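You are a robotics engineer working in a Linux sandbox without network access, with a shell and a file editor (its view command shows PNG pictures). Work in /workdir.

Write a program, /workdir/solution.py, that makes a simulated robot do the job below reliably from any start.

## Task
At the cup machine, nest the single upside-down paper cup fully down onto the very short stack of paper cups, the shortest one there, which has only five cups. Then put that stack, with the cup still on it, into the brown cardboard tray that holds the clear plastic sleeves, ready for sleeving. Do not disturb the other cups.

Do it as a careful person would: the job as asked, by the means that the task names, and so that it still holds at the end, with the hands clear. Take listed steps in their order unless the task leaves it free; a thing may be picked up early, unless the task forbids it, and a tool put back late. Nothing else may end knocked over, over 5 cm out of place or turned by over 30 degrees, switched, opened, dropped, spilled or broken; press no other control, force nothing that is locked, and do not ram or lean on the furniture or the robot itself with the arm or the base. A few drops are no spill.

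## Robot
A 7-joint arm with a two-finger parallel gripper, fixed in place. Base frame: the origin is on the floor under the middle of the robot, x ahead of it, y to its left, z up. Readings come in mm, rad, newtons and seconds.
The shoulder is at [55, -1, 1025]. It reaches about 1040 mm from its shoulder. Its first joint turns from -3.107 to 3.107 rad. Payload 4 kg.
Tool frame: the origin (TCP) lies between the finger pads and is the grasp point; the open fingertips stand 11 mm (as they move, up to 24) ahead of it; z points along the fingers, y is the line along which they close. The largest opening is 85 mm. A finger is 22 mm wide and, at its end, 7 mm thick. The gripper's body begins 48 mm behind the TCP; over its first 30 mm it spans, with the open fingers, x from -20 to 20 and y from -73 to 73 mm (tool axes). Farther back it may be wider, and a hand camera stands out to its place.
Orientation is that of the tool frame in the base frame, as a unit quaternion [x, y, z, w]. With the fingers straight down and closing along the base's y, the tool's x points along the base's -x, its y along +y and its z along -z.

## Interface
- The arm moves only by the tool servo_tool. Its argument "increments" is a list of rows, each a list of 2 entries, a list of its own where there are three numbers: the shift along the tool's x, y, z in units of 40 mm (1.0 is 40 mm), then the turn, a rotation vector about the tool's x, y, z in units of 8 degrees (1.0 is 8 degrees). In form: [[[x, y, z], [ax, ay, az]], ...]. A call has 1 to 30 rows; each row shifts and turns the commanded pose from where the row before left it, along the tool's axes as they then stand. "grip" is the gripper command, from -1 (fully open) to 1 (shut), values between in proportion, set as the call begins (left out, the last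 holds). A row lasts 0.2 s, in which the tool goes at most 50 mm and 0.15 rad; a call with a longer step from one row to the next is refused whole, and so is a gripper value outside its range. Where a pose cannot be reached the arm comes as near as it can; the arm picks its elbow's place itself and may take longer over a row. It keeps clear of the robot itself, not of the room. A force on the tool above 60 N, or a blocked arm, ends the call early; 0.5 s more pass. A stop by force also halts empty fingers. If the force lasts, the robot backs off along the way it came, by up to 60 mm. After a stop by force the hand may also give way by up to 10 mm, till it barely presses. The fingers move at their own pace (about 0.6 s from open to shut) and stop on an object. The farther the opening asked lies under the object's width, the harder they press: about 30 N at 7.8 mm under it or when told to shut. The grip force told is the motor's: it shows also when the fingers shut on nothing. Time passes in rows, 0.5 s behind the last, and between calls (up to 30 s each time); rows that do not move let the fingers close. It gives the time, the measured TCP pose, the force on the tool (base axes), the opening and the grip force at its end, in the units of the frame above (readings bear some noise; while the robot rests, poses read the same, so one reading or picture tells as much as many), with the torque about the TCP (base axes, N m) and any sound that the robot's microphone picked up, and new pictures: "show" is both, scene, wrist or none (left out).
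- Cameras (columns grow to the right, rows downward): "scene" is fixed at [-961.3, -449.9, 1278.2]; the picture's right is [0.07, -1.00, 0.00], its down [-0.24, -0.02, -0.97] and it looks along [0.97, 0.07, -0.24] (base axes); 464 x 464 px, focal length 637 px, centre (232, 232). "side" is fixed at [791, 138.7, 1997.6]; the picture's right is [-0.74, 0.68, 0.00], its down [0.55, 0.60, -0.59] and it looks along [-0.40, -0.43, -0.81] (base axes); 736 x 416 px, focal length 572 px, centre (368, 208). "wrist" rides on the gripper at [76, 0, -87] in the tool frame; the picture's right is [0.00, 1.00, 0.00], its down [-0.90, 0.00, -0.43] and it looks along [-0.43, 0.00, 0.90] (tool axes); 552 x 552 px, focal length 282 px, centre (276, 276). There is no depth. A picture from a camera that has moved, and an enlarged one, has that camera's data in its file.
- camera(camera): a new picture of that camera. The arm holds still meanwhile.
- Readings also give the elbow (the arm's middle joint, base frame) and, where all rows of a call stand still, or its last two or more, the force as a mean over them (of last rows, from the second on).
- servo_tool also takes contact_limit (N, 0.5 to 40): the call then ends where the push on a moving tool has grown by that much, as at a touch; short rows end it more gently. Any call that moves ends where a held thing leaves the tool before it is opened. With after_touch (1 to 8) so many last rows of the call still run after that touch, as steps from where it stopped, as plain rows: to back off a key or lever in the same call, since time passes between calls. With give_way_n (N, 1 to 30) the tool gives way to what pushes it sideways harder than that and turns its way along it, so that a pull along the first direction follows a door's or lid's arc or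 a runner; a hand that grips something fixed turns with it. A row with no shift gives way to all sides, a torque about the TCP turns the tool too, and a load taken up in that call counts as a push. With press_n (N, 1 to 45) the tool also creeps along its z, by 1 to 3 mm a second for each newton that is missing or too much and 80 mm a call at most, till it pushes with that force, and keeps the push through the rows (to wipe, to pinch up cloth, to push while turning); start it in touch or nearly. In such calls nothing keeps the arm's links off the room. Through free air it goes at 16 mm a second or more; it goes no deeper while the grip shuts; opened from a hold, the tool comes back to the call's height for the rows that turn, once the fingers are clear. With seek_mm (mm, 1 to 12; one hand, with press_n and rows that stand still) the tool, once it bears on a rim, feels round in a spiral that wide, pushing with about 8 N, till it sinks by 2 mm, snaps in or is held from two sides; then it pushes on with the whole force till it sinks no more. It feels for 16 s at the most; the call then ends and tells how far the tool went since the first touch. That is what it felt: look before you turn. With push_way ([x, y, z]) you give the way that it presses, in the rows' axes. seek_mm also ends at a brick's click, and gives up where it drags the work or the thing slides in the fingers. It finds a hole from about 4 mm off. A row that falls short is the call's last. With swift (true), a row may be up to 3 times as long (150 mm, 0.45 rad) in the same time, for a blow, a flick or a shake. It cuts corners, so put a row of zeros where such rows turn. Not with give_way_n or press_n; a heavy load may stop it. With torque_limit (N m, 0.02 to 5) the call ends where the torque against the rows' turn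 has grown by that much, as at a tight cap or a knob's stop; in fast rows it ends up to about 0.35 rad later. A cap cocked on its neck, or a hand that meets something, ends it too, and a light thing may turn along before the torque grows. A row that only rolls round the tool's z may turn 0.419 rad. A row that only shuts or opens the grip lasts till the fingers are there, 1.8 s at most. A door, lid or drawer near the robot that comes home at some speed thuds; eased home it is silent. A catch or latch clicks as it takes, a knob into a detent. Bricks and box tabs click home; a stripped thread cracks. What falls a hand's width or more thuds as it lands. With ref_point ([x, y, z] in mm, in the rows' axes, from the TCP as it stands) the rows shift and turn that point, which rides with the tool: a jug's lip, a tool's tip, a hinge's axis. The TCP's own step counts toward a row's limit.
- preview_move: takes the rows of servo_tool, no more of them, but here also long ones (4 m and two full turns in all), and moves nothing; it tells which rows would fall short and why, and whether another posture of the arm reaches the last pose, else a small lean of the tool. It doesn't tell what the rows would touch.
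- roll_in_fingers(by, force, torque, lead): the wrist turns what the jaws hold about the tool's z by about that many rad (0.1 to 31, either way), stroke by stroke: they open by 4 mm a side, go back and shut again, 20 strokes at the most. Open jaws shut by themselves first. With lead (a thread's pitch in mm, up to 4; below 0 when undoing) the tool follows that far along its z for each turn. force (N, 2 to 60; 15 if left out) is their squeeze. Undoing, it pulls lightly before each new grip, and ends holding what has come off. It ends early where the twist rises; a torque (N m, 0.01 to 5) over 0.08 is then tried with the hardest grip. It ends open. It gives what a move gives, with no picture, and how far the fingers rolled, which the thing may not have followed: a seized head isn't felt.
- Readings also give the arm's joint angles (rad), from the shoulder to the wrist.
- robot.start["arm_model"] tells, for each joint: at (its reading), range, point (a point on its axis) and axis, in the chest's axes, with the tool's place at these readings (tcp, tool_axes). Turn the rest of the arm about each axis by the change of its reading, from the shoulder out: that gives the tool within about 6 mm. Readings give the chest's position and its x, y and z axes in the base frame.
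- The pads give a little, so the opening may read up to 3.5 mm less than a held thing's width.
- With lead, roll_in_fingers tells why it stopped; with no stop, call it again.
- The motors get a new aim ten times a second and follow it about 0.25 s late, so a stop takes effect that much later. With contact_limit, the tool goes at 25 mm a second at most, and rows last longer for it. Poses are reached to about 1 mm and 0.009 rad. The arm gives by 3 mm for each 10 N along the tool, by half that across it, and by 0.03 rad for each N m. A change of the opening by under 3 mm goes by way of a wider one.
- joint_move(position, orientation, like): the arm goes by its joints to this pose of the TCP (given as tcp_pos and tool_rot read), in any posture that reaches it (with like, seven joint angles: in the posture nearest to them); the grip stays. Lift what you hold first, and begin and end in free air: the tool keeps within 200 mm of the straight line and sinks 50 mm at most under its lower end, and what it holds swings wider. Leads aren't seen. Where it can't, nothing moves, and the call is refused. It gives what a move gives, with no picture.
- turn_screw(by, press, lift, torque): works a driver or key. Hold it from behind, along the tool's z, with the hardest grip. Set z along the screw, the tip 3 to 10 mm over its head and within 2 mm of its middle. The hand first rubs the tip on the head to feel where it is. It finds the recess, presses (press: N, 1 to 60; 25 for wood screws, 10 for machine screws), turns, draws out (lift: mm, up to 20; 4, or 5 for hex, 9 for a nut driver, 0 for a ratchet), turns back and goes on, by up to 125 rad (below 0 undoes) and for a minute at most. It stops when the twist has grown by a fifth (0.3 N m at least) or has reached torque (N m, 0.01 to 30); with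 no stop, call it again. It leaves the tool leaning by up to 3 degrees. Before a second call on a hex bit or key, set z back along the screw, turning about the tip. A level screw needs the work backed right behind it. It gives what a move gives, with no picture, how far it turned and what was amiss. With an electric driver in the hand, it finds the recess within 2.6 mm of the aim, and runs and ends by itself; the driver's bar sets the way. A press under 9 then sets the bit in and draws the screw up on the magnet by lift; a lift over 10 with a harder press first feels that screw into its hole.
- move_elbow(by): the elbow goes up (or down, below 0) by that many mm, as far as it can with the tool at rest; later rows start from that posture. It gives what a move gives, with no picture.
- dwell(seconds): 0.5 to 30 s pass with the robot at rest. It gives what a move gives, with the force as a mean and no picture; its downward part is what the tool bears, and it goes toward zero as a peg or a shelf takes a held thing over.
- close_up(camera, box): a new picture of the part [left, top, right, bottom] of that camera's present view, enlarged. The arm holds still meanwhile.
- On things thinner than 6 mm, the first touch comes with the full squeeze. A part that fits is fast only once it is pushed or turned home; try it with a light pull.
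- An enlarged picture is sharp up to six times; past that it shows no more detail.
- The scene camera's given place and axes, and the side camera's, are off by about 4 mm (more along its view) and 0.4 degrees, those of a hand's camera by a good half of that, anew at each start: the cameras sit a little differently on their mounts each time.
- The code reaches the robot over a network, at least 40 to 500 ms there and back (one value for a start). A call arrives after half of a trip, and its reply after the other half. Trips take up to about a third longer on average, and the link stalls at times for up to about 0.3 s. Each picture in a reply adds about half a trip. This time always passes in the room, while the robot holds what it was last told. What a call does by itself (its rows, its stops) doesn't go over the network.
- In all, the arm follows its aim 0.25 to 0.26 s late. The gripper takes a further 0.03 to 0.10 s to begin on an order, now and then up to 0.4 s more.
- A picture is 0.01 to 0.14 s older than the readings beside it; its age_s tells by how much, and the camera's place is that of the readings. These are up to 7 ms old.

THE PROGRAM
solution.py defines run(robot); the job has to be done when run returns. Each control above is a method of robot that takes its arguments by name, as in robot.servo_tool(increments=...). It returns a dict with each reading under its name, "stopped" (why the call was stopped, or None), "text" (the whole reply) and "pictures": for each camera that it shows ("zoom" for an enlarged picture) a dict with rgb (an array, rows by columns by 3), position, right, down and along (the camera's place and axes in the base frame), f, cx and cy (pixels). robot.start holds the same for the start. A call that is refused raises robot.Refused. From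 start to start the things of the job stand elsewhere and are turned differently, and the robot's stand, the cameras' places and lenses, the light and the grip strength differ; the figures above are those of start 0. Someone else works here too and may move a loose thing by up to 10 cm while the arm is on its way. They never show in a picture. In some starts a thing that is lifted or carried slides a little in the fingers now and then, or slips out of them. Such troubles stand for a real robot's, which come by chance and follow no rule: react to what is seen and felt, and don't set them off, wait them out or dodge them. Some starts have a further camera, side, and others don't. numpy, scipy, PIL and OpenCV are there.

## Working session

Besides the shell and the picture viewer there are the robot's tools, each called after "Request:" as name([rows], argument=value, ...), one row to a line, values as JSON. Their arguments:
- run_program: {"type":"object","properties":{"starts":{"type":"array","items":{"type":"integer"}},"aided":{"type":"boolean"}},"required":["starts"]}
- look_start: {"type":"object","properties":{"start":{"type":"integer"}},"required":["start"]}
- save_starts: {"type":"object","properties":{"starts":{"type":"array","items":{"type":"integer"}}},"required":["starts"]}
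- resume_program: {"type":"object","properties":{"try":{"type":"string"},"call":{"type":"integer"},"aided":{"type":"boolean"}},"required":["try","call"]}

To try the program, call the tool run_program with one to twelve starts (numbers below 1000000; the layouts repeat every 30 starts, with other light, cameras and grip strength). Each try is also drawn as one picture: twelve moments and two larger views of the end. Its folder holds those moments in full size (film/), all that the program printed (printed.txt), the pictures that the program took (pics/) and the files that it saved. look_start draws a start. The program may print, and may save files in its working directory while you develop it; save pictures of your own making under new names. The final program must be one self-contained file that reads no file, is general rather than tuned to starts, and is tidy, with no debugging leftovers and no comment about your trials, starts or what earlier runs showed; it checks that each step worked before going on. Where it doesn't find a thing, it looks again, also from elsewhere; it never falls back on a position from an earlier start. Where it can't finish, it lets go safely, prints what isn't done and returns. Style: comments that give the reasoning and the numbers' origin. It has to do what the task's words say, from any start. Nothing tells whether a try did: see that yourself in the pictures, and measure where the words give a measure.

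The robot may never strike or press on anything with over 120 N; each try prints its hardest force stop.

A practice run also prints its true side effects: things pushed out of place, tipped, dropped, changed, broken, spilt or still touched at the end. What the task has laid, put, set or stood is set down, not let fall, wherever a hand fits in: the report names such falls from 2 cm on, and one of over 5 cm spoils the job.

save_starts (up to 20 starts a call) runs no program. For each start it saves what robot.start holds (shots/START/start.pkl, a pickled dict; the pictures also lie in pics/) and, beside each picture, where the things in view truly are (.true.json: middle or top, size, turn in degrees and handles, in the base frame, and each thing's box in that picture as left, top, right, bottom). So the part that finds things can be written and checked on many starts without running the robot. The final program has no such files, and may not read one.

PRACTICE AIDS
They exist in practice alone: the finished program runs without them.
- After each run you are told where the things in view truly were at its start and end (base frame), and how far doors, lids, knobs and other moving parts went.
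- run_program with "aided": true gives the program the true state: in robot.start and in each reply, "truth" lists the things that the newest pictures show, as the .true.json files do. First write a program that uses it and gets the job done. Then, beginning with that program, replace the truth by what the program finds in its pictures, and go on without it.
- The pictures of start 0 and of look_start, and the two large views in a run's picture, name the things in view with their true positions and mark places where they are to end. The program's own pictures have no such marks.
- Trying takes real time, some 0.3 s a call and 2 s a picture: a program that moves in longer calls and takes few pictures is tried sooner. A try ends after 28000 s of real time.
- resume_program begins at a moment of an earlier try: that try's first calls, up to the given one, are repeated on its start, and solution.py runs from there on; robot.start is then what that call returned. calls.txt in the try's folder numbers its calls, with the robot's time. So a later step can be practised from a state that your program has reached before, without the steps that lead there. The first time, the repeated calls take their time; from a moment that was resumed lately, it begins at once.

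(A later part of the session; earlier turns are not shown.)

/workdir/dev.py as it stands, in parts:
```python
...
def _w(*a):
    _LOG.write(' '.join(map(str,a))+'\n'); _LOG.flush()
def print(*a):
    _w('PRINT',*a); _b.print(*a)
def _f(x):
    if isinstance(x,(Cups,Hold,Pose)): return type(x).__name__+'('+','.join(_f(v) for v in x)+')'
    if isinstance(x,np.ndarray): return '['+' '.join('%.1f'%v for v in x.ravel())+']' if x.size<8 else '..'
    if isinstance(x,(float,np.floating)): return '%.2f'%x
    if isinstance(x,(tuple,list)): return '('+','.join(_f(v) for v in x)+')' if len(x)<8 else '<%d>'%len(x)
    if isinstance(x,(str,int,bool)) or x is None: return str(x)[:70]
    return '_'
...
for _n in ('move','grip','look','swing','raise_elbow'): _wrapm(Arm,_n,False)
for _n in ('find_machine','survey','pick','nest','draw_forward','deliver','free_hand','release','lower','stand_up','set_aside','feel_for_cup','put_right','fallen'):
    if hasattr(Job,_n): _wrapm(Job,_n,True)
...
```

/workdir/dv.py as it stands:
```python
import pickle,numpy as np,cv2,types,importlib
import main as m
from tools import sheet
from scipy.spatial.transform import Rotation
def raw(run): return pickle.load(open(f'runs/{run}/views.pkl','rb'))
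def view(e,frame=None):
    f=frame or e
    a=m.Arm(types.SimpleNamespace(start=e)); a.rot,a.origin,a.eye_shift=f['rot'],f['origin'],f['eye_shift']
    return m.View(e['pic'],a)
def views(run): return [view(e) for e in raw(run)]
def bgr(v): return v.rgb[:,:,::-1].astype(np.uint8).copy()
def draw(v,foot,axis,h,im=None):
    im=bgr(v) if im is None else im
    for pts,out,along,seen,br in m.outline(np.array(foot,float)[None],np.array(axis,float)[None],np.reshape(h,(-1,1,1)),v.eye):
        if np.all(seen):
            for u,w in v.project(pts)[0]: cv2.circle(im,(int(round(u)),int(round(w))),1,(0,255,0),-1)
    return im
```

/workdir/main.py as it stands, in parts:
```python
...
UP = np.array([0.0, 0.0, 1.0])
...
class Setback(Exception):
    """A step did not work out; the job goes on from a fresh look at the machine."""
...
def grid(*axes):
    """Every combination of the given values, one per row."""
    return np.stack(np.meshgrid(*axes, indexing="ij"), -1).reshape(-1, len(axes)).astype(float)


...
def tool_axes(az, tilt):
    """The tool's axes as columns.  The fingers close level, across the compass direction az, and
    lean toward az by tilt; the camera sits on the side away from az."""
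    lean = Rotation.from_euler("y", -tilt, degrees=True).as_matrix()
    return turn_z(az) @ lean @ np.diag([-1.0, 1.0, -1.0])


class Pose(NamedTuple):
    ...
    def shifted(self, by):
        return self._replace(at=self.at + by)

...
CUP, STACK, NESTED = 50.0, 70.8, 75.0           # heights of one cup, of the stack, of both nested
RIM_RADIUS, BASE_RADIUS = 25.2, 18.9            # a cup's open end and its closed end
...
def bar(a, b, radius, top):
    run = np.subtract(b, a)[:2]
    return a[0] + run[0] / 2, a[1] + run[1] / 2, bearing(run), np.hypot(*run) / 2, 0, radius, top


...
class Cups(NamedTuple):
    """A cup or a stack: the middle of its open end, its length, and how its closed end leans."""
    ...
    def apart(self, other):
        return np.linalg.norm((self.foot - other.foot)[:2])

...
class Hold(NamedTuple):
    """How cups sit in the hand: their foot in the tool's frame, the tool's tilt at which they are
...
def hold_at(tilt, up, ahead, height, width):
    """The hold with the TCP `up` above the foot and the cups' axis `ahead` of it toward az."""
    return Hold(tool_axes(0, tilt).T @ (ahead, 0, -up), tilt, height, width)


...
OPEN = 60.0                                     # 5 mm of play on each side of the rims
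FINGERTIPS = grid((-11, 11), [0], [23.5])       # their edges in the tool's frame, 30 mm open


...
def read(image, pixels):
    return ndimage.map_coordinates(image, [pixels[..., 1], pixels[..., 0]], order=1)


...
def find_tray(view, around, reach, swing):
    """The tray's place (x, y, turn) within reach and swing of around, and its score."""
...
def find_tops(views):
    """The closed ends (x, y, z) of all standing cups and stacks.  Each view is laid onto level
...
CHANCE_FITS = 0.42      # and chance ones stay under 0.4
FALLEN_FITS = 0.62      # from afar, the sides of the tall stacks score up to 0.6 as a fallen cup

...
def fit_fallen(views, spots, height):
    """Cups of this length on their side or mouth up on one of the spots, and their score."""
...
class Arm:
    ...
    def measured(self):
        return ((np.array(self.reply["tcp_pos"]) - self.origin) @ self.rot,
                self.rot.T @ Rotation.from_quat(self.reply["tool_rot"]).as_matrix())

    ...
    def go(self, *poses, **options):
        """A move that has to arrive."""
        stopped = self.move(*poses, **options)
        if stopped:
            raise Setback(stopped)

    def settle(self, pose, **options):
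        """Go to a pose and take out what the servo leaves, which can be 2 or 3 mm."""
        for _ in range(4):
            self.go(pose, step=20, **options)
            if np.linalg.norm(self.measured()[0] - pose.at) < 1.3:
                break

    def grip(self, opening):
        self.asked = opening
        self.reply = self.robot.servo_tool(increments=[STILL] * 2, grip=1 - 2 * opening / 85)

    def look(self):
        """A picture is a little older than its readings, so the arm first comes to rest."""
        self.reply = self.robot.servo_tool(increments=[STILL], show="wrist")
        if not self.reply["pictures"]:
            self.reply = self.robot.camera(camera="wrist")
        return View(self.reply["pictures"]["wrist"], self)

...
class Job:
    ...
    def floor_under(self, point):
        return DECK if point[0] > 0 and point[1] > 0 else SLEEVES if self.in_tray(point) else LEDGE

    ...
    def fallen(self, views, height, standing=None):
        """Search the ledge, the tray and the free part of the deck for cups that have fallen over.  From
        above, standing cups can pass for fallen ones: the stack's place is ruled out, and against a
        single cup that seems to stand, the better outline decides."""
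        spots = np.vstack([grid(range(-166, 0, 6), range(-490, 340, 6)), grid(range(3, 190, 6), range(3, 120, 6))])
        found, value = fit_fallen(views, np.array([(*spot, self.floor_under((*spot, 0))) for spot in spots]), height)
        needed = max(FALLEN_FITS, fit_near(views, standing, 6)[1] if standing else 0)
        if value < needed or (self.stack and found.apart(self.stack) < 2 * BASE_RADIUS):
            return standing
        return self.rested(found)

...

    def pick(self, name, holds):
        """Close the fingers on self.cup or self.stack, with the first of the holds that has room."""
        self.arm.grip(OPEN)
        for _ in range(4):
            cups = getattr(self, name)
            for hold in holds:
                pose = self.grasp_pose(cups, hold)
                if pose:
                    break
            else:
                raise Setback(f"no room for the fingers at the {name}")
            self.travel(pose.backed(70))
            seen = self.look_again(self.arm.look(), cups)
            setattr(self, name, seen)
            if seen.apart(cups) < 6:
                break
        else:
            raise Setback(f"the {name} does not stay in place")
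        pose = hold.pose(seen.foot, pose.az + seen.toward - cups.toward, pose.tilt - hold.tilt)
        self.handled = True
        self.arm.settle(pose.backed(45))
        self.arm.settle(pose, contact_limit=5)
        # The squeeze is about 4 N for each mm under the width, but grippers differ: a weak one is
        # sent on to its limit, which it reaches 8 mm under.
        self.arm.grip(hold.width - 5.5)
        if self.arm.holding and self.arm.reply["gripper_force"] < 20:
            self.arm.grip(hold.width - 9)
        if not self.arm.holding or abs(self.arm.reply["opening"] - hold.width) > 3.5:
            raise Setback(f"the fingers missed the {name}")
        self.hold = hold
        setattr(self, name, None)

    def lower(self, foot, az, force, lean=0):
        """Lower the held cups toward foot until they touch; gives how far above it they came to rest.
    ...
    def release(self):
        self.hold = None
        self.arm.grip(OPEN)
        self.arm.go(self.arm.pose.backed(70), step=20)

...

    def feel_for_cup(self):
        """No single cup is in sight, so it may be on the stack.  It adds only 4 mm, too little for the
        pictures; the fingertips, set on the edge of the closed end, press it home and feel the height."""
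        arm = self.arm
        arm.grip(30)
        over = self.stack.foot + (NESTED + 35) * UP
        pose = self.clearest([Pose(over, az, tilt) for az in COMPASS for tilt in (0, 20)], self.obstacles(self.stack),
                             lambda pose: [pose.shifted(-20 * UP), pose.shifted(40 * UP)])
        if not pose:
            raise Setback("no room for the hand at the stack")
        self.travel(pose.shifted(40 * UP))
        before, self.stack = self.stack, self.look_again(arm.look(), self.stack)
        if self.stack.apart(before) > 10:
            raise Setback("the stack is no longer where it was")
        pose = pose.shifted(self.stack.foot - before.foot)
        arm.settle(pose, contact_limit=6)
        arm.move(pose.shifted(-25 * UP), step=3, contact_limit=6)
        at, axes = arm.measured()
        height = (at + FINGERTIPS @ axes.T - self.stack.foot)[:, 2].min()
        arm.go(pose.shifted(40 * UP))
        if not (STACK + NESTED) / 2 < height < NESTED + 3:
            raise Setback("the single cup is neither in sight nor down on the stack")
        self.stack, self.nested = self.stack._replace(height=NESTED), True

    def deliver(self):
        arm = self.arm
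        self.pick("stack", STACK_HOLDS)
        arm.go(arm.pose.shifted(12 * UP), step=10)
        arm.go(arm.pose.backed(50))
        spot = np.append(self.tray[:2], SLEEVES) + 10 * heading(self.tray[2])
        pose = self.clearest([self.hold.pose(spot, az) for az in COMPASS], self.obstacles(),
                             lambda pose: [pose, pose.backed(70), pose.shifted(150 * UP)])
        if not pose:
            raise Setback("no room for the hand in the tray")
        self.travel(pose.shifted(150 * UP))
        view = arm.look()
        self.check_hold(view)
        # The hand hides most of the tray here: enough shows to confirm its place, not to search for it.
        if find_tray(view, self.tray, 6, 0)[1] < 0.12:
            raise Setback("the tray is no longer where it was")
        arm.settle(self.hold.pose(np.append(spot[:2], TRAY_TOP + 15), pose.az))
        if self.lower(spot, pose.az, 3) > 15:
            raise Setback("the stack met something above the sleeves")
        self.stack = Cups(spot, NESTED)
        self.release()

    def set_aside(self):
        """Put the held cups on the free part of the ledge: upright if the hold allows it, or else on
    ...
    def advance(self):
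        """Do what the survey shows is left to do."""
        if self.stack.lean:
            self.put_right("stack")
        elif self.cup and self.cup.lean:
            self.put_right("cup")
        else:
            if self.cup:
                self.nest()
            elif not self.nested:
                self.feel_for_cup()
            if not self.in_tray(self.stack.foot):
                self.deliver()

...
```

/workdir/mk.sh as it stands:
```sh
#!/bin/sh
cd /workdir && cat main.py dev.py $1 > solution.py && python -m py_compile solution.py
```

View /tmp/a.png

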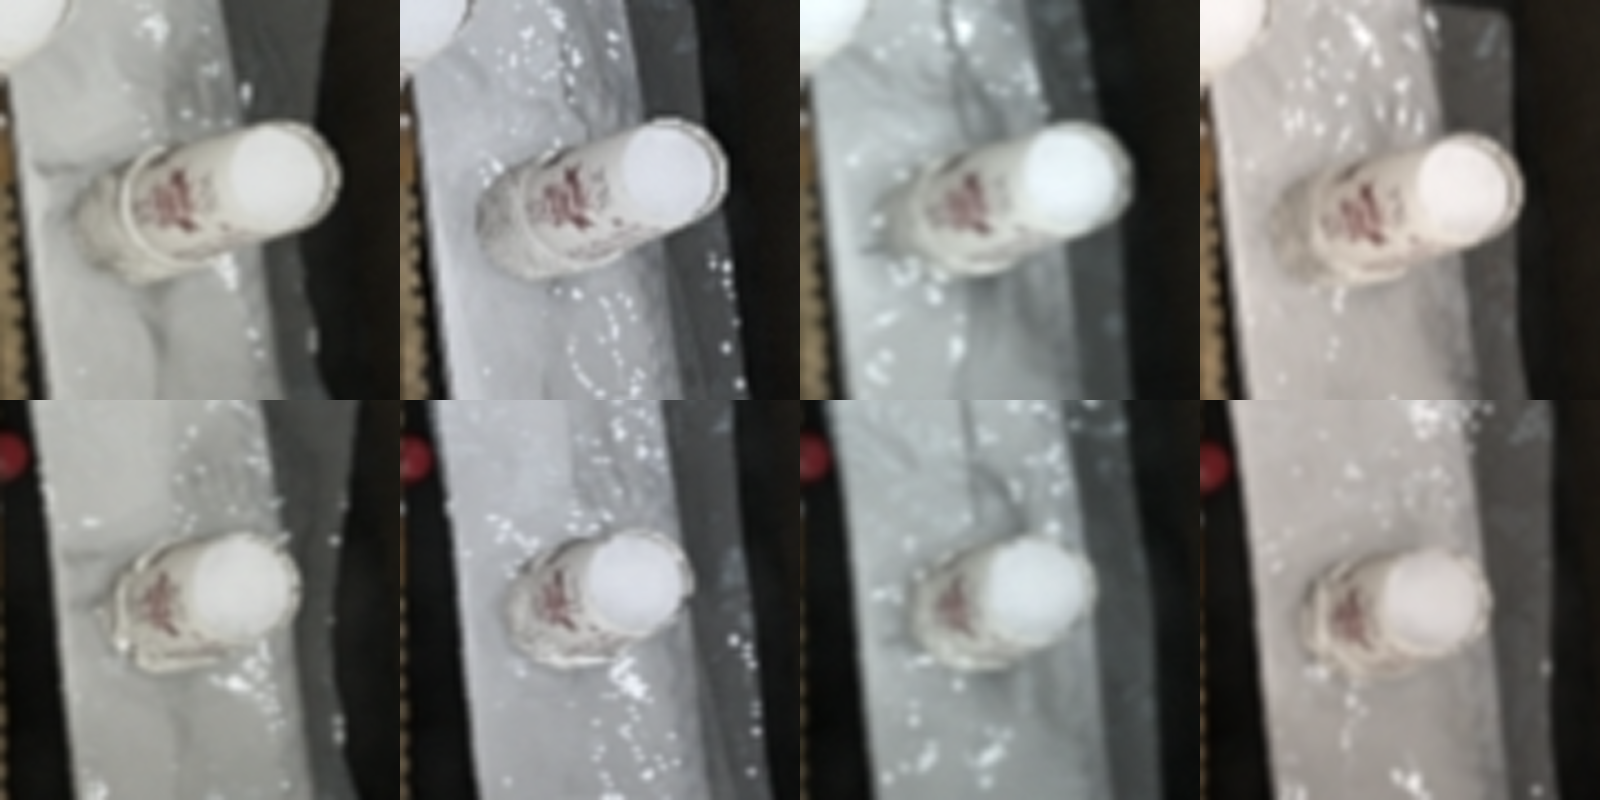

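```bash
cd /workdir && python - <<'E'
s=open('main.py').read()
def rep(a,b):
    global s
    assert s.count(a)==1,(a,s.count(a)); s=s.replace(a,b)
def between(a,b,new):
    global s
    i=s.index(a); j=s.index(b,i); s=s[:i]+new+s[j:]
rep('''FINGERTIPS = grid((-11, 11), [0], [23.5])       # their edges in the tool's frame, 30 mm open
''','''# 30 mm open, the fingers end 23.5 mm past the TCP, and their lower edges come down on two opposite
# points of the ring round the closed end.  These holds put them there when the cup is fully nested.
PRESS_HOLDS = [Hold((11 * np.sign(tilt), 0, 23.5) - tool_axes(0, tilt).T @ (NESTED * UP), tilt, NESTED, 30)
               for tilt in (-45, 20)]
''')
rep('''    def pick(self, name, holds):
        """Close the fingers on self.cup or self.stack, with the first of the holds that has room."""
''','''    def approach(self, name, holds):
        """Bring the open hand before self.cup or self.stack; gives the first of the holds that has
        room, and its pose as seen from there."""
''')
rep('''            if seen.apart(cups) < 6:
                break
        else:
            raise Setback(f"the {name} does not stay in place")
        pose = hold.pose(seen.foot, pose.az + seen.toward - cups.toward, pose.tilt - hold.tilt)
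        self.handled = True
''','''            if seen.apart(cups) < 6:
                return hold, hold.pose(seen.foot, pose.az + seen.toward - cups.toward, pose.tilt - hold.tilt)
        raise Setback(f"the {name} does not stay in place")

    def pick(self, name, holds):
        hold, pose = self.approach(name, holds)
        self.handled = True
''')
between('    def feel_for_cup(self):','    def deliver(self):','''    def press_home(self):
        """Press the top of the stack with the fingertips.  That seats a cup that has come loose, and it
        tells whether the cup is there and fully down: it adds only 4 mm, too little for the pictures."""
        arm = self.arm
        self.nested = False
        hold, pose = self.approach("stack", PRESS_HOLDS)
        arm.grip(hold.width)
        arm.settle(pose.shifted(25 * UP), contact_limit=6)
        arm.move(pose.shifted(-12 * UP), step=3, contact_limit=6)
        at, axes = arm.measured()
        excess = (at + axes @ hold.foot - self.stack.foot)[2]
        arm.go(pose.shifted(40 * UP))
        if not (STACK - NESTED) / 2 < excess < 3:
            raise Setback("the single cup is not felt fully down on the stack")
        self.stack, self.nested = self.stack._replace(height=NESTED), True

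''')
rep('''        self.stack = Cups(spot, NESTED)
        self.release()
''','''        self.stack = Cups(spot, NESTED)
        self.release()
        self.press_home()                       # the pads bore on the cup's rim too, and may have loosened it
''')
rep('''            elif not self.nested:
                self.feel_for_cup()
''','''            elif not self.nested:               # no single cup in sight: it may be on the stack
                self.press_home()
''')
rep('''        excess = (at + axes @ hold.foot - self.stack.foot)[2]
''','''        excess = (at + axes @ hold.foot - self.stack.foot)[2]
''')
open('main.py','w').write(s)
d=open('dev.py').read().replace("'feel_for_cup'","'press_home'")
open('dev.py','w').write(d)
E
cat > /tmp/x.py <<'E'
_ph=Job.press_home
def _p(s):
    mv=s.arm.move; 
    def move(*a,**k):
        r=mv(*a,**k)
        if k.get('step')==3:
            at,ax=s.arm.measured(); h=[h for h in PRESS_HOLDS if abs(h.tilt-s.arm.pose.tilt)<10][0]
            _w('PRESS',_f(at+ax@h.foot-s.stack.foot),'tilt',h.tilt,'az %.0f'%s.arm.pose.az,s.arm.reply['contact_force'],'stack',_f(s.stack.foot))
        return r
    s.arm.move=move
    try: _ph(s)
    finally: del s.arm.move
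    s.arm.look()
Job.press_home=_p
E
./mk.sh /tmp/x.py; diff main_v030.py main.py
```

```text
214c214,217
< FINGERTIPS = grid((-11, 11), [0], [23.5])       # their edges in the tool's frame, 30 mm open
---
> # 30 mm open, the fingers end 23.5 mm past the TCP, and their lower edges come down on two opposite
> # points of the ring round the closed end.  These holds put them there when the cup is fully nested.
> PRESS_HOLDS = [Hold((11 * np.sign(tilt), 0, 23.5) - tool_axes(0, tilt).T @ (NESTED * UP), tilt, NESTED, 30)
>                for tilt in (-45, 20)]
879,880c882,884
<     def pick(self, name, holds):
<         """Close the fingers on self.cup or self.stack, with the first of the holds that has room."""
---
>     def approach(self, name, holds):
>         """Bring the open hand before self.cup or self.stack; gives the first of the holds that has
>         room, and its pose as seen from there."""
894,897c898,902
<                 break
<         else:
<             raise Setback(f"the {name} does not stay in place")
<         pose = hold.pose(seen.foot, pose.az + seen.toward - cups.toward, pose.tilt - hold.tilt)
---
>                 return hold, hold.pose(seen.foot, pose.az + seen.toward - cups.toward, pose.tilt - hold.tilt)
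>         raise Setback(f"the {name} does not stay in place")
> 
>     def pick(self, name, holds):
>         hold, pose = self.approach(name, holds)
969,971c974,976
<     def feel_for_cup(self):
<         """No single cup is in sight, so it may be on the stack.  It adds only 4 mm, too little for the
<         pictures; the fingertips, set on the edge of the closed end, press it home and feel the height."""
---
>     def press_home(self):
>         """Press the top of the stack with the fingertips.  That seats a cup that has come loose, and it
>         tells whether the cup is there and fully down: it adds only 4 mm, too little for the pictures."""
973,985c978,982
<         arm.grip(30)
<         over = self.stack.foot + (NESTED + 35) * UP
<         pose = self.clearest([Pose(over, az, tilt) for az in COMPASS for tilt in (0, 20)], self.obstacles(self.stack),
<                              lambda pose: [pose.shifted(-20 * UP), pose.shifted(40 * UP)])
<         if not pose:
<             raise Setback("no room for the hand at the stack")
<         self.travel(pose.shifted(40 * UP))
<         before, self.stack = self.stack, self.look_again(arm.look(), self.stack)
<         if self.stack.apart(before) > 10:
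<             raise Setback("the stack is no longer where it was")
<         pose = pose.shifted(self.stack.foot - before.foot)
<         arm.settle(pose, contact_limit=6)
<         arm.move(pose.shifted(-25 * UP), step=3, contact_limit=6)
---
>         self.nested = False
>         hold, pose = self.approach("stack", PRESS_HOLDS)
>         arm.grip(hold.width)
>         arm.settle(pose.shifted(25 * UP), contact_limit=6)
>         arm.move(pose.shifted(-12 * UP), step=3, contact_limit=6)
987c984
<         height = (at + FINGERTIPS @ axes.T - self.stack.foot)[:, 2].min()
---
>         excess = (at + axes @ hold.foot - self.stack.foot)[2]
989,990c986,987
<         if not (STACK + NESTED) / 2 < height < NESTED + 3:
<             raise Setback("the single cup is neither in sight nor down on the stack")
---
>         if not (STACK - NESTED) / 2 < excess < 3:
>             raise Setback("the single cup is not felt fully down on the stack")
1013a1011
>         self.press_home()                       # the pads bore on the cup's rim too, and may have loosened it
1066,1067c1064,1065
<             elif not self.nested:
<                 self.feel_for_cup()
---
>             elif not self.nested:               # no single cup in sight: it may be on the stack
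>                 self.press_home()
```

Request:
run_program(starts=[125,128,19,22], aided=true)

```text
start 125: the program ran to its end; ended at 396 s after 134 calls; force stops 0; side effects: none; picture: runs/034_start125/film.png
truly, at the start (base frame, mm): paper cup stack middle [668.0, 70.0, 970.0], turned 72.0 degrees; cardboard tray middle [524.0, -392.0, 784.0], turned -90.0 degrees; top cup middle [478.0, -72.0, 876.0], turned -60.0 degrees; top cup middle [571.0, -146.0, 918.0], turned -35.0 degrees; top cup middle [491.0, -174.0, 859.0], turned 179.0 degrees; top cup middle [528.0, -103.0, 880.0], turned -90.0 degrees; top cup middle [476.0, -18.0, 872.0], turned 106.0 degrees; top cup middle [512.0, -221.0, 859.0], turned -141.0 degrees; top cup middle [627.0, -114.0, 939.0], turned 60.0 degrees; top cup middle [642.0, -259.0, 968.0], turned 164.0 degrees; paper cup stack middle [572.0, -147.0, 865.0], turned -35.0 degrees; top cup middle [579.0, -94.0, 880.0], turned 180.0 degrees; paper cup stack middle [479.0, -70.0, 823.0], turned -60.0 degrees; paper cup stack middle [490.0, -174.0, 815.0], turned 179.0 degrees; top cup middle [676.0, -96.0, 977.0], turned -123.0 degrees; paper cup stack middle [529.0, -102.0, 825.0], turned -90.0 degrees
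truly, at the end (base frame, mm): paper cup stack middle [538.0, -403.0, 797.0], turned 80.0 degrees; cardboard tray middle [524.0, -392.0, 784.0], turned -90.0 degrees; top cup middle [512.0, -221.0, 859.0], turned -141.0 degrees; top cup middle [538.0, -403.0, 812.0], turned 102.0 degrees; paper cup stack middle [512.0, -222.0, 815.0], turned -141.0 degrees; paper cup stack middle [582.0, -283.0, 821.0], turned -12.0 degrees; top cup middle [491.0, -174.0, 859.0], turned 179.0 degrees; paper cup stack middle [564.0, -234.0, 819.0], turned 100.0 degrees; top cup middle [642.0, -259.0, 968.0], turned 164.0 degrees; paper cup stack middle [642.0, -259.0, 916.0], turned 164.0 degrees; plastic sleeve middle [534.0, -410.0, 761.0]; paper cup stack middle [490.0, -174.0, 815.0], turned 179.0 degrees; plastic sleeve middle [529.0, -441.0, 770.0]; block of sleeves middle [534.0, -410.0, 757.0]; top cup middle [571.0, -146.0, 918.0], turned -35.0 degrees; paper cup stack middle [610.0, -209.0, 821.0], turned 71.0 degrees
truly, parts that move: deck start button slides from 0 (shut) to 3 (open) mm: -0 at the start, -0 to -0 on the way, -0 at the end; deck stop button slides from 0 (shut) to 3 (open) mm: -0 at the start, -0 to -0 on the way, -0 at the end; red stop button slides from 0 (shut) to 4 (open) mm: -0 at the start, -0 to -0 on the way, -0 at the end; mould carousel turns from 0 (shut) to 360 (open) degrees: 0 at the start, 0 to 0 on the way, 0 at the end
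Setback: the cups are no longer where they were
Setback: the cups are no longer where they were
Setback: the cups are no longer where they were
Setback: the cups are no longer where they were
Not done: the cup is not known to be nested, and the stack is not known to stand in the tray (the cups are no longer where they were).

start 128: the program ran to its end; ended at 541 s after 191 calls; force stops 0; side effects: none; picture: runs/034_start128/film.png
truly, at the start (base frame, mm): paper cup stack middle [524.0, -401.0, 970.0], turned -141.0 degrees; cardboard tray middle [93.0, -648.0, 784.0], turned -135.0 degrees; top cup middle [324.0, -349.0, 872.0], turned 61.0 degrees; top cup middle [288.0, -389.0, 876.0], turned -105.0 degrees; paper cup stack middle [326.0, -349.0, 821.0], turned 61.0 degrees; top cup middle [301.0, -446.0, 880.0], turned -135.0 degrees; top cup middle [674.0, -123.0, 947.0], turned 85.0 degrees; deck start button middle [544.0, -469.0, 955.0], slid to -0.0 (shut 0.0, open 3.0); top cup middle [467.0, -255.0, 775.0], turned -135.0 degrees; paper cup stack middle [289.0, -388.0, 823.0], turned -105.0 degrees; top cup middle [343.0, -476.0, 880.0], turned 135.0 degrees; top cup middle [363.0, -524.0, 939.0], turned 15.0 degrees; top cup middle [410.0, -546.0, 977.0], turned -168.0 degrees; top cup middle [301.0, -507.0, 918.0], turned -80.0 degrees; paper cup stack middle [674.0, -123.0, 895.0], turned 85.0 degrees; paper cup stack middle [389.0, -447.0, 817.0], turned 8.0 degrees
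truly, at the end (base frame, mm): paper cup stack middle [96.0, -665.0, 797.0], turned -133.0 degrees; cardboard tray middle [93.0, -648.0, 784.0], turned -135.0 degrees; top cup middle [674.0, -123.0, 947.0], turned 85.0 degrees; paper cup stack middle [674.0, -123.0, 895.0], turned 85.0 degrees; top cup middle [716.0, -5.0, 956.0], turned -106.0 degrees; deck stop button middle [563.0, -451.0, 955.0], slid to -0.0 (shut 0.0, open 3.0); top cup middle [324.0, -349.0, 872.0], turned 61.0 degrees; deck start button middle [544.0, -469.0, 955.0], slid to -0.0 (shut 0.0, open 3.0); paper cup stack middle [717.0, -5.0, 903.0], turned -106.0 degrees; top cup middle [622.0, 78.0, 876.0], turned -160.0 degrees; paper cup stack middle [674.0, -122.0, 809.0], turned 85.0 degrees; top cup middle [288.0, -389.0, 876.0], turned -105.0 degrees; paper cup stack middle [326.0, -349.0, 821.0], turned 61.0 degrees; top cup middle [541.0, 145.0, 876.0], turned 66.0 degrees; top cup middle [410.0, -546.0, 977.0], turned -168.0 degrees; counted cup stack middle [622.0, 78.0, 823.0], turned -160.0 degrees
truly, parts that move: deck start button slides from 0 (shut) to 3 (open) mm: -0 at the start, -0 to -0 on the way, -0 at the end; deck stop button slides from 0 (shut) to 3 (open) mm: -0 at the start, -0 to -0 on the way, -0 at the end; main switch turns from 0 (shut) to 90 (open) degrees: 90 at the start, 90 to 90 on the way, 90 at the end; heater switch turns from 0 (shut) to 60 (open) degrees: 0 at the start, 0 to 0 on the way, 0 at the end; green start button slides from 0 (shut) to 4 (open) mm: -0 at the start, -0 to -0 on the way, -0 at the end; red stop button slides from 0 (shut) to 4 (open) mm: -0 at the start, -0 to -0 on the way, -0 at the end; mould carousel turns from 0 (shut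) to 360 (open) degrees: 0 at the start, 0 to 0 on the way, 0 at the end
Setback: stopped in row 2: the held thing left the tool; the commanded pose is now the measured one
Setback: the cups are no longer where they were
Setback: no room for the fingers at the cup
Setback: no room for the fingers at the cup
Setback: the cups are no longer where they were
Done: the cup is nested on the short stack, and the stack stands in the tray.

start 19: the program ran to its end; ended at 404 s after 138 calls; force stops 0; side effects: none; picture: runs/034_start19/film.png
truly, at the start (base frame, mm): paper cup stack middle [460.0, 568.0, 970.0], turned -109.0 degrees; cardboard tray middle [683.0, 129.0, 784.0], turned -45.0 degrees; top cup middle [424.0, 323.0, 876.0], turned -15.0 degrees; top cup middle [385.0, 360.0, 872.0], turned 151.0 degrees; top cup middle [543.0, 336.0, 918.0], turned 10.0 degrees; top cup middle [481.0, 336.0, 880.0], turned -45.0 degrees; top cup middle [559.0, 398.0, 939.0], turned 105.0 degrees; top cup middle [505.0, 259.0, 859.0], turned -136.0 degrees; top cup middle [581.0, 445.0, 977.0], turned -78.0 degrees; top cup middle [511.0, 379.0, 880.0], turned -135.0 degrees; paper cup stack middle [423.0, 325.0, 823.0], turned -15.0 degrees; paper cup stack middle [543.0, 336.0, 865.0], turned 10.0 degrees; paper cup stack middle [384.0, 361.0, 821.0], turned 151.0 degrees; top cup middle [553.0, 242.0, 859.0], turned -96.0 degrees; paper cup stack middle [560.0, 398.0, 886.0], turned 105.0 degrees; paper cup stack middle [481.0, 338.0, 825.0], turned -45.0 degrees
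truly, at the end (base frame, mm): paper cup stack middle [700.0, 133.0, 797.0], turned -100.0 degrees; cardboard tray middle [683.0, 129.0, 784.0], turned -45.0 degrees; top cup middle [553.0, 242.0, 859.0], turned -96.0 degrees; top cup middle [700.0, 133.0, 812.0], turned 121.0 degrees; paper cup stack middle [554.0, 241.0, 815.0], turned -96.0 degrees; paper cup stack middle [647.0, 247.0, 821.0], turned 33.0 degrees; top cup middle [505.0, 259.0, 859.0], turned -136.0 degrees; paper cup stack middle [599.0, 269.0, 819.0], turned 145.0 degrees; top cup middle [672.0, 307.0, 968.0], turned -151.0 degrees; paper cup stack middle [672.0, 306.0, 916.0], turned -151.0 degrees; paper cup stack middle [505.0, 259.0, 815.0], turned -136.0 degrees; plastic sleeve middle [703.0, 121.0, 761.0]; plastic sleeve middle [719.0, 98.0, 768.0]; block of sleeves middle [703.0, 124.0, 757.0]; top cup middle [543.0, 336.0, 918.0], turned 10.0 degrees; paper cup stack middle [614.0, 319.0, 821.0], turned 116.0 degrees
truly, parts that move: main switch turns from 0 (shut) to 90 (open) degrees: 90 at the start, 90 to 90 on the way, 90 at the end; green start button slides from 0 (shut) to 4 (open) mm: -0 at the start, -0 to -0 on the way, -0 at the end; deck stop button slides from 0 (shut) to 3 (open) mm: -0 at the start, -0 to -0 on the way, -0 at the end; deck start button slides from 0 (shut) to 3 (open) mm: -0 at the start, -0 to -0 on the way, -0 at the end; red stop button slides from 0 (shut) to 4 (open) mm: -0 at the start, -0 to -0 on the way, -0 at the end; mould carousel turns from 0 (shut) to 360 (open) degrees: 0 at the start, 0 to 0 on the way, 0 at the end
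Setback: the cups are no longer where they were
Setback: the cups are no longer where they were
Setback: the cups are no longer where they were
Setback: the cups are no longer where they were
Not done: the cup is not known to be nested, and the stack is not known to stand in the tray (the cups are no longer where they were).

start 22: the program ran to its end; ended at 434 s after 156 calls; force stops 0; side effects: none; picture: runs/034_start22/film.png
truly, at the start (base frame, mm): paper cup stack middle [554.0, -438.0, 970.0], turned -108.0 degrees; cardboard tray middle [129.0, -683.0, 784.0], turned -135.0 degrees; top cup middle [359.0, -385.0, 872.0], turned 61.0 degrees; top cup middle [323.0, -424.0, 876.0], turned -105.0 degrees; paper cup stack middle [361.0, -384.0, 821.0], turned 61.0 degrees; top cup middle [336.0, -481.0, 880.0], turned -135.0 degrees; paper cup stack middle [325.0, -424.0, 823.0], turned -105.0 degrees; top cup middle [379.0, -511.0, 880.0], turned 135.0 degrees; top cup middle [502.0, -290.0, 775.0], turned -135.0 degrees; top cup middle [398.0, -559.0, 939.0], turned 15.0 degrees; top cup middle [336.0, -543.0, 918.0], turned -80.0 degrees; deck start button middle [580.0, -505.0, 955.0], slid to -0.0 (shut 0.0, open 3.0); top cup middle [445.0, -581.0, 977.0], turned -168.0 degrees; top cup middle [709.0, -158.0, 947.0], turned 85.0 degrees; paper cup stack middle [337.0, -481.0, 825.0], turned -135.0 degrees; paper cup stack middle [424.0, -483.0, 817.0], turned 8.0 degrees
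truly, at the end (base frame, mm): paper cup stack middle [131.0, -701.0, 797.0], turned -104.0 degrees; cardboard tray middle [129.0, -683.0, 784.0], turned -135.0 degrees; top cup middle [242.0, -554.0, 859.0], turned 174.0 degrees; top cup middle [130.0, -700.0, 812.0], turned 43.0 degrees; paper cup stack middle [241.0, -554.0, 815.0], turned 174.0 degrees; paper cup stack middle [247.0, -647.0, 821.0], turned -57.0 degrees; top cup middle [259.0, -505.0, 859.0], turned 134.0 degrees; paper cup stack middle [269.0, -600.0, 819.0], turned 55.0 degrees; top cup middle [306.0, -672.0, 968.0], turned 119.0 degrees; paper cup stack middle [306.0, -672.0, 916.0], turned 119.0 degrees; plastic sleeve middle [121.0, -701.0, 762.0]; paper cup stack middle [259.0, -505.0, 815.0], turned 134.0 degrees; plastic sleeve middle [98.0, -718.0, 768.0]; block of sleeves middle [124.0, -703.0, 757.0]; top cup middle [336.0, -543.0, 918.0], turned -80.0 degrees; paper cup stack middle [319.0, -614.0, 821.0], turned 26.0 degrees
truly, parts that move: deck start button slides from 0 (shut) to 3 (open) mm: -0 at the start, -0 to -0 on the way, -0 at the end; deck stop button slides from 0 (shut) to 3 (open) mm: -0 at the start, -0 to -0 on the way, -0 at the end; main switch turns from 0 (shut) to 90 (open) degrees: 90 at the start, 90 to 90 on the way, 90 at the end; heater switch turns from 0 (shut) to 60 (open) degrees: 0 at the start, 0 to 0 on the way, 0 at the end; green start button slides from 0 (shut) to 4 (open) mm: -0 at the start, -0 to -0 on the way, -0 at the end; mould carousel turns from 0 (shut) to 360 (open) degrees: 0 at the start, 0 to 0 on the way, 0 at the end
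Setback: the cups are no longer where they were
Setback: the cups are no longer where they were
Setback: the cups are no longer where they were
Setback: no room for the fingers at the cup
Setback: the cups are no longer where they were
Not done: the cup is not known to be nested, and the stack is not known to stand in the tray (the cups are no longer where they were).
```

```bash
cd /workdir && cp main_v030.py solution.py; for s in 125 128 19 22; do echo "--- $s"; awk '/== deliver/{p=1} p' runs/034_start$s/log.txt | grep -E "press_home|PRESS|fit_outline|PRINT|== fallen|== pick" | cut -c1-110 | head -14; done; python - <<'E'
import dv,re,cv2,numpy as np,main as m
ims=[]
for s in (125,128,19,22):
    L=open(f'runs/034_start{s}/log.txt').read(); i=L.index('== press_home'); k=int(re.search(r'#(\d+)',L[i:]).group(1))
    v=dv.views(f'034_start{s}')[k]; ims.append(dv.bgr(v)[60:500,56:496])
cv2.imwrite('/tmp/a.png',np.hstack(ims))
E
```

```text
--- 125
== pick stack (Hold([-14.8 0.0 24.7],-45,75.00,50),Hold([11.3 0.0 31.0],20,75.00,50),Hold([21.5 0.0 59.2],20,7
    fit_outline ([26.3 83.8 936.8 0.0],0.68) 1.1s
    fit_outline ([-14.3 1.1 24.0 -47.0],0.71) 3.5s
    fit_outline ([-18.9 1.3 27.9 -50.0],0.63) 3.4s
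== press_home
    fit_outline ([-77.6 -397.5 754.2 0.0],0.37) 1.1s
    fit_outline ([-28.2 -375.0 740.6 0.0],0.48) 1.6s
PRINT Setback: the cups are no longer where they were
== fallen (_,_,_,_,_,_) 50.00 None
    fit_outline ([-169.5 -20.0 780.3 360.2],0.57) 46.3s
    fit_outline ([-31.2 -32.3 777.2 0.0],0.60) 11.8s
== press_home
    fit_outline ([-80.4 -397.5 763.7 0.0],0.37) 1.5s
    fit_outline ([-26.8 -371.7 745.4 0.0],0.40) 2.2s
--- 128
== pick stack (Hold([-14.8 0.0 24.7],-45,75.00,50),Hold([11.3 0.0 31.0],20,75.00,50),Hold([21.5 0.0 59.2],20,7
    fit_outline ([26.8 83.4 935.0 0.0],0.71) 1.3s
    fit_outline ([-18.1 -0.1 23.9 -43.8],0.72) 4.3s
    fit_outline ([-19.9 0.1 23.6 -44.9],0.62) 4.3s
== press_home
    fit_outline ([-79.8 -395.7 754.2 0.0],0.38) 1.1s
    fit_outline ([-45.6 -381.9 764.0 0.0],0.39) 1.1s
PRINT Setback: the cups are no longer where they were
== fallen (_,_,_,_,_,_) 50.00 None
    fit_outline ([-167.0 -25.9 787.0 -0.5],0.62) 36.5s
    fit_outline ([-31.2 -30.4 791.6 0.0],0.62) 9.2s
== pick cup <16>
PRINT Setback: no room for the fingers at the cup
== fallen (_,_,_,_,_,_) 50.00 None
--- 19
== pick stack (Hold([-14.8 0.0 24.7],-45,75.00,50),Hold([11.3 0.0 31.0],20,75.00,50),Hold([21.5 0.0 59.2],20,7
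    fit_outline ([26.1 83.2 935.5 0.0],0.71) 1.3s
    fit_outline ([-15.1 2.1 23.9 -45.1],0.73) 3.5s
    fit_outline ([-15.6 1.5 24.4 -45.1],0.60) 3.8s
== press_home
    fit_outline ([-73.4 -395.6 752.9 0.0],0.37) 1.2s
    fit_outline ([-40.0 -379.3 763.9 0.0],0.45) 1.2s
PRINT Setback: the cups are no longer where they were
== fallen (_,_,_,_,_,_) 50.00 None
    fit_outline ([-167.5 -20.8 782.6 -2.8],0.59) 47.2s
    fit_outline ([-28.8 -30.6 783.7 0.0],0.60) 11.4s
== press_home
    fit_outline ([-74.7 -398.0 756.7 0.0],0.39) 1.2s
    fit_outline ([-75.2 -397.5 758.3 0.0],0.39) 2.1s
--- 22
== pick stack (Hold([-14.8 0.0 24.7],-45,75.00,50),Hold([11.3 0.0 31.0],20,75.00,50),Hold([21.5 0.0 59.2],20,7
    fit_outline ([25.8 84.6 935.2 0.0],0.69) 1.0s
    fit_outline ([-18.1 -0.6 24.2 -45.6],0.66) 4.1s
    fit_outline ([-2.2 -0.3 36.1 -26.5],0.61) 4.7s
== press_home
    fit_outline ([-79.9 -395.0 748.0 0.0],0.36) 2.0s
    fit_outline ([-40.7 -380.1 754.2 0.0],0.36) 1.4s
PRINT Setback: the cups are no longer where they were
== fallen (_,_,_,_,_,_) 50.00 None
    fit_outline ([-171.1 -20.4 784.0 -2.2],0.59) 48.5s
    fit_outline ([-33.8 -33.2 784.8 0.0],0.59) 11.7s
== press_home
    fit_outline ([-83.3 -397.6 760.5 0.0],0.38) 0.8s
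    fit_outline ([-83.3 -397.6 760.5 0.0],0.38) 1.1s
```

View /tmp/a.png

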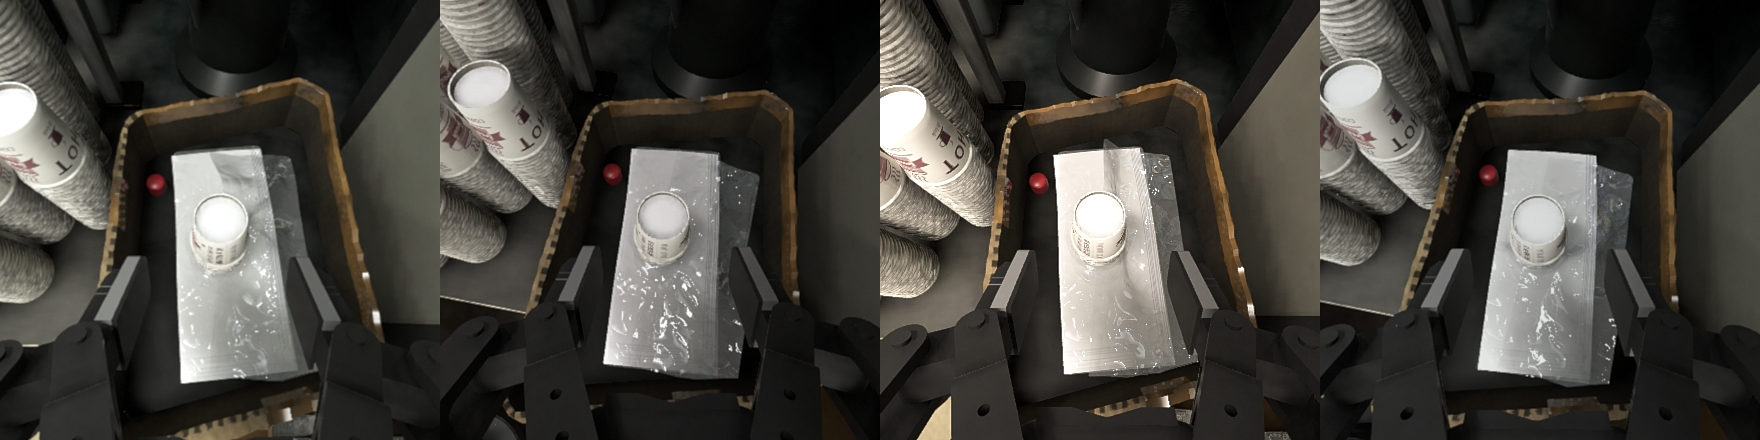

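```bash
cd /workdir && cp main.py main_v034_fingertip_press.py && cp main_v030.py main.py && python - <<'E'
s=open('main.py').read()
def rep(a,b):
    global s
    assert s.count(a)==1,(a,s.count(a)); s=s.replace(a,b)
rep('''        self.arm.settle(pose, contact_limit=5)
        # The squeeze''','''        self.arm.settle(pose, contact_limit=5)
        self.take(name, hold)

    def take(self, name, hold):
        # The squeeze''')
rep('''        self.stack = Cups(spot, NESTED)
        self.release()
''','''        self.press_home(spot)

    def press_home(self, spot):
        """The pads bore on the top cup's rim too, and it can work loose on the way.  So, with the stack
        standing on spot, the fingers move up, take that cup alone and push it down once more."""
        arm = self.arm
        self.stack, self.hold = Cups(spot, NESTED), None
        arm.grip(OPEN)
        az, hold = arm.pose.az, hold_at(arm.pose.tilt, 63, -5, NESTED, 45.5)
        arm.go(arm.pose.shifted((spot[2] + 63 - arm.pose.at[2]) * UP), step=10)
        foot = arm.pose.at + arm.pose.axes @ hold.foot
        self.take("stack", hold)
        self.lower(foot, az, 6)
        at, axes = arm.measured()
        top = at + axes @ (self.hold.foot + NESTED * self.hold.axis)
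        self.stack, self.nested = Cups(spot, NESTED), top[2] - spot[2] < NESTED + 5
        self.release()
        if not self.nested:
            raise Setback("the cup stands proud of the stack")
''')
rep('''above, standing cups can pass for fallen ones: the stack's place is ruled out, and against a
        single cup that seems to stand, the better outline decides."""''','''above, standing cups can pass for fallen ones: the stacks' places are ruled out, and against a
        single cup that seems to stand, the better outline decides."""''')
rep('''        found, value = fit_fallen(views, np.array(''','''        for x, y, *_ in self.others:
            spots = spots[np.hypot(*(spots - (x, y)).T) > 2 * RIM_RADIUS]
        found, value = fit_fallen(views, np.array(''')
open('main.py','w').write(s)
d=open('dev.py').read().replace("'press_home'","'press_home','feel_for_cup'")
open('dev.py','w').write(d)
E
cat > t_fal.py <<'E'
import sys,types,numpy as np,main as m,dv,re,time
from multiprocessing import Pool
def one(a):
    run,k,n=a
    V=dv.views(run)[k:k+n]; j=m.Job.__new__(m.Job)
    j.tray,_=m.find_tray(V[2], np.append(V[2].eye[:2] + (80, 0), 0), 150, 28); j.others=[]; j.stack=None
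    for top in m.find_tops(V):
        h=top[2]-j.floor_under(top)
        if h>82: j.others.append(m.bar(top,top,28,top[2]+5))
        elif h>60: j.stack=m.Cups(np.append(top[:2],j.floor_under(top)),75)
    res=[]; ff=m.fit_fallen
    def g(*a):
        r=ff(*a); res.append(r); return r
    m.fit_fallen=g; t=time.time(); r=j.fallen(V,m.CUP if j.stack else m.NESTED); m.fit_fallen=ff
    return f"{run} {k} best {res[0][0].foot.round()} lean {res[0][0].lean} {res[0][1]:.2f} -> {'found' if r else None} {time.time()-t:.0f}s"
jobs=[]
for run,n,cnt in (('034_start128',6,4),('034_start22',6,4),('027_start16',5,1),('026_start12',5,1),('025_start8',5,1)):
    L=open(f'runs/{run}/log.txt').read()
    ks=[int(re.findall(r'#(\d+)',L[:x.start()])[-1])-n+1 for x in re.finditer('== fallen',L)]
    jobs+=[(run,k,n) for k in ks[:cnt]]
with Pool(2) as p:
    for o in p.map(one,jobs,1): print(o)
E
python t_fal.py; grep -n -A3 "== fallen" runs/034_start128/log.txt | head -8 | cut -c1-120
```

```text
034_start128 12 best [-111.  161.  783.] lean 180.0 0.68 -> found 48s
034_start128 26 best [-170. -408.  779.] lean 97.0 0.54 -> None 54s
034_start128 32 best [-169. -407.  779.] lean 97.0 0.51 -> None 56s
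034_start128 38 best [-170. -409.  777.] lean 97.0 0.51 -> None 56s
034_start22 19 best [-95. -40. 776.] lean 97.0 0.49 -> None 59s
034_start22 26 best [-170. -104.  759.] lean 97.0 0.53 -> None 59s
034_start22 33 best [ -91. -376.  811.] lean 97.0 0.51 -> None 63s
034_start22 39 best [-94. -39. 766.] lean 97.0 0.49 -> None 64s
027_start16 10 best [-106.   37.  808.] lean 180.0 0.75 -> found 44s
026_start12 11 best [-121.  168.  771.] lean 97.0 0.64 -> found 48s
025_start8 15 best [-106.   83.  828.] lean 180.0 0.78 -> found 42s
72:== fallen (_,_,_,_,_,_) 50.00 Cups([-108.0 156.0 750.0],50.00,0.00,0.00)
73-    fit_outline ([-113.8 137.0 770.6 75.0],0.66) 47.5s
74-    fit_outline ([-110.9 160.7 782.7 0.0],0.68) 13.3s
75-    fit_outline ([-108.8 156.4 757.2 0.0],0.84) 4.4s
--
163:== fallen (_,_,_,_,_,_) 50.00 None
164-    fit_outline ([-167.0 -25.9 787.0 -0.5],0.62) 36.5s
165-    fit_outline ([-31.2 -30.4 791.6 0.0],0.62) 9.2s
```

```bash
cd /workdir && python - <<'E'
s=open('main.py').read()
def rep(a,b):
    global s
    assert s.count(a)==1,(a,s.count(a)); s=s.replace(a,b)
rep("FALLEN_FITS = 0.62      # from afar, the sides of the tall stacks score up to 0.6 as a fallen cup",
    "FALLEN_FITS = 0.6       # from afar, fallen cups score 0.64 or more, and chance outlines up to 0.55")
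rep('''    def take(self, name, hold):
        # The squeeze is about 4 N for each mm under the width, but grippers differ: a weak one is
        # sent on to its limit, which it reaches 8 mm under.
''','''    def take(self, name, hold):
        """Close the fingers.  The squeeze is about 4 N for each mm under the width, but grippers differ:
        a weak one is sent on to its limit, which it reaches 8 mm under."""
''')
rep('''"""Close the fingers on self.cup or self.stack, with the first of the holds that has room."""''',
    '''"""Pick up self.cup or self.stack, with the first of the holds that has room."""''')
open('main.py','w').write(s)
E
cat > /tmp/x.py <<'E'
_ph=Job.press_home
def _p(s,spot):
    _ph(s,spot); _w('AFTER'); s.arm.look()
Job.press_home=_p
E
./mk.sh /tmp/x.py
```

```text
(no output)
```

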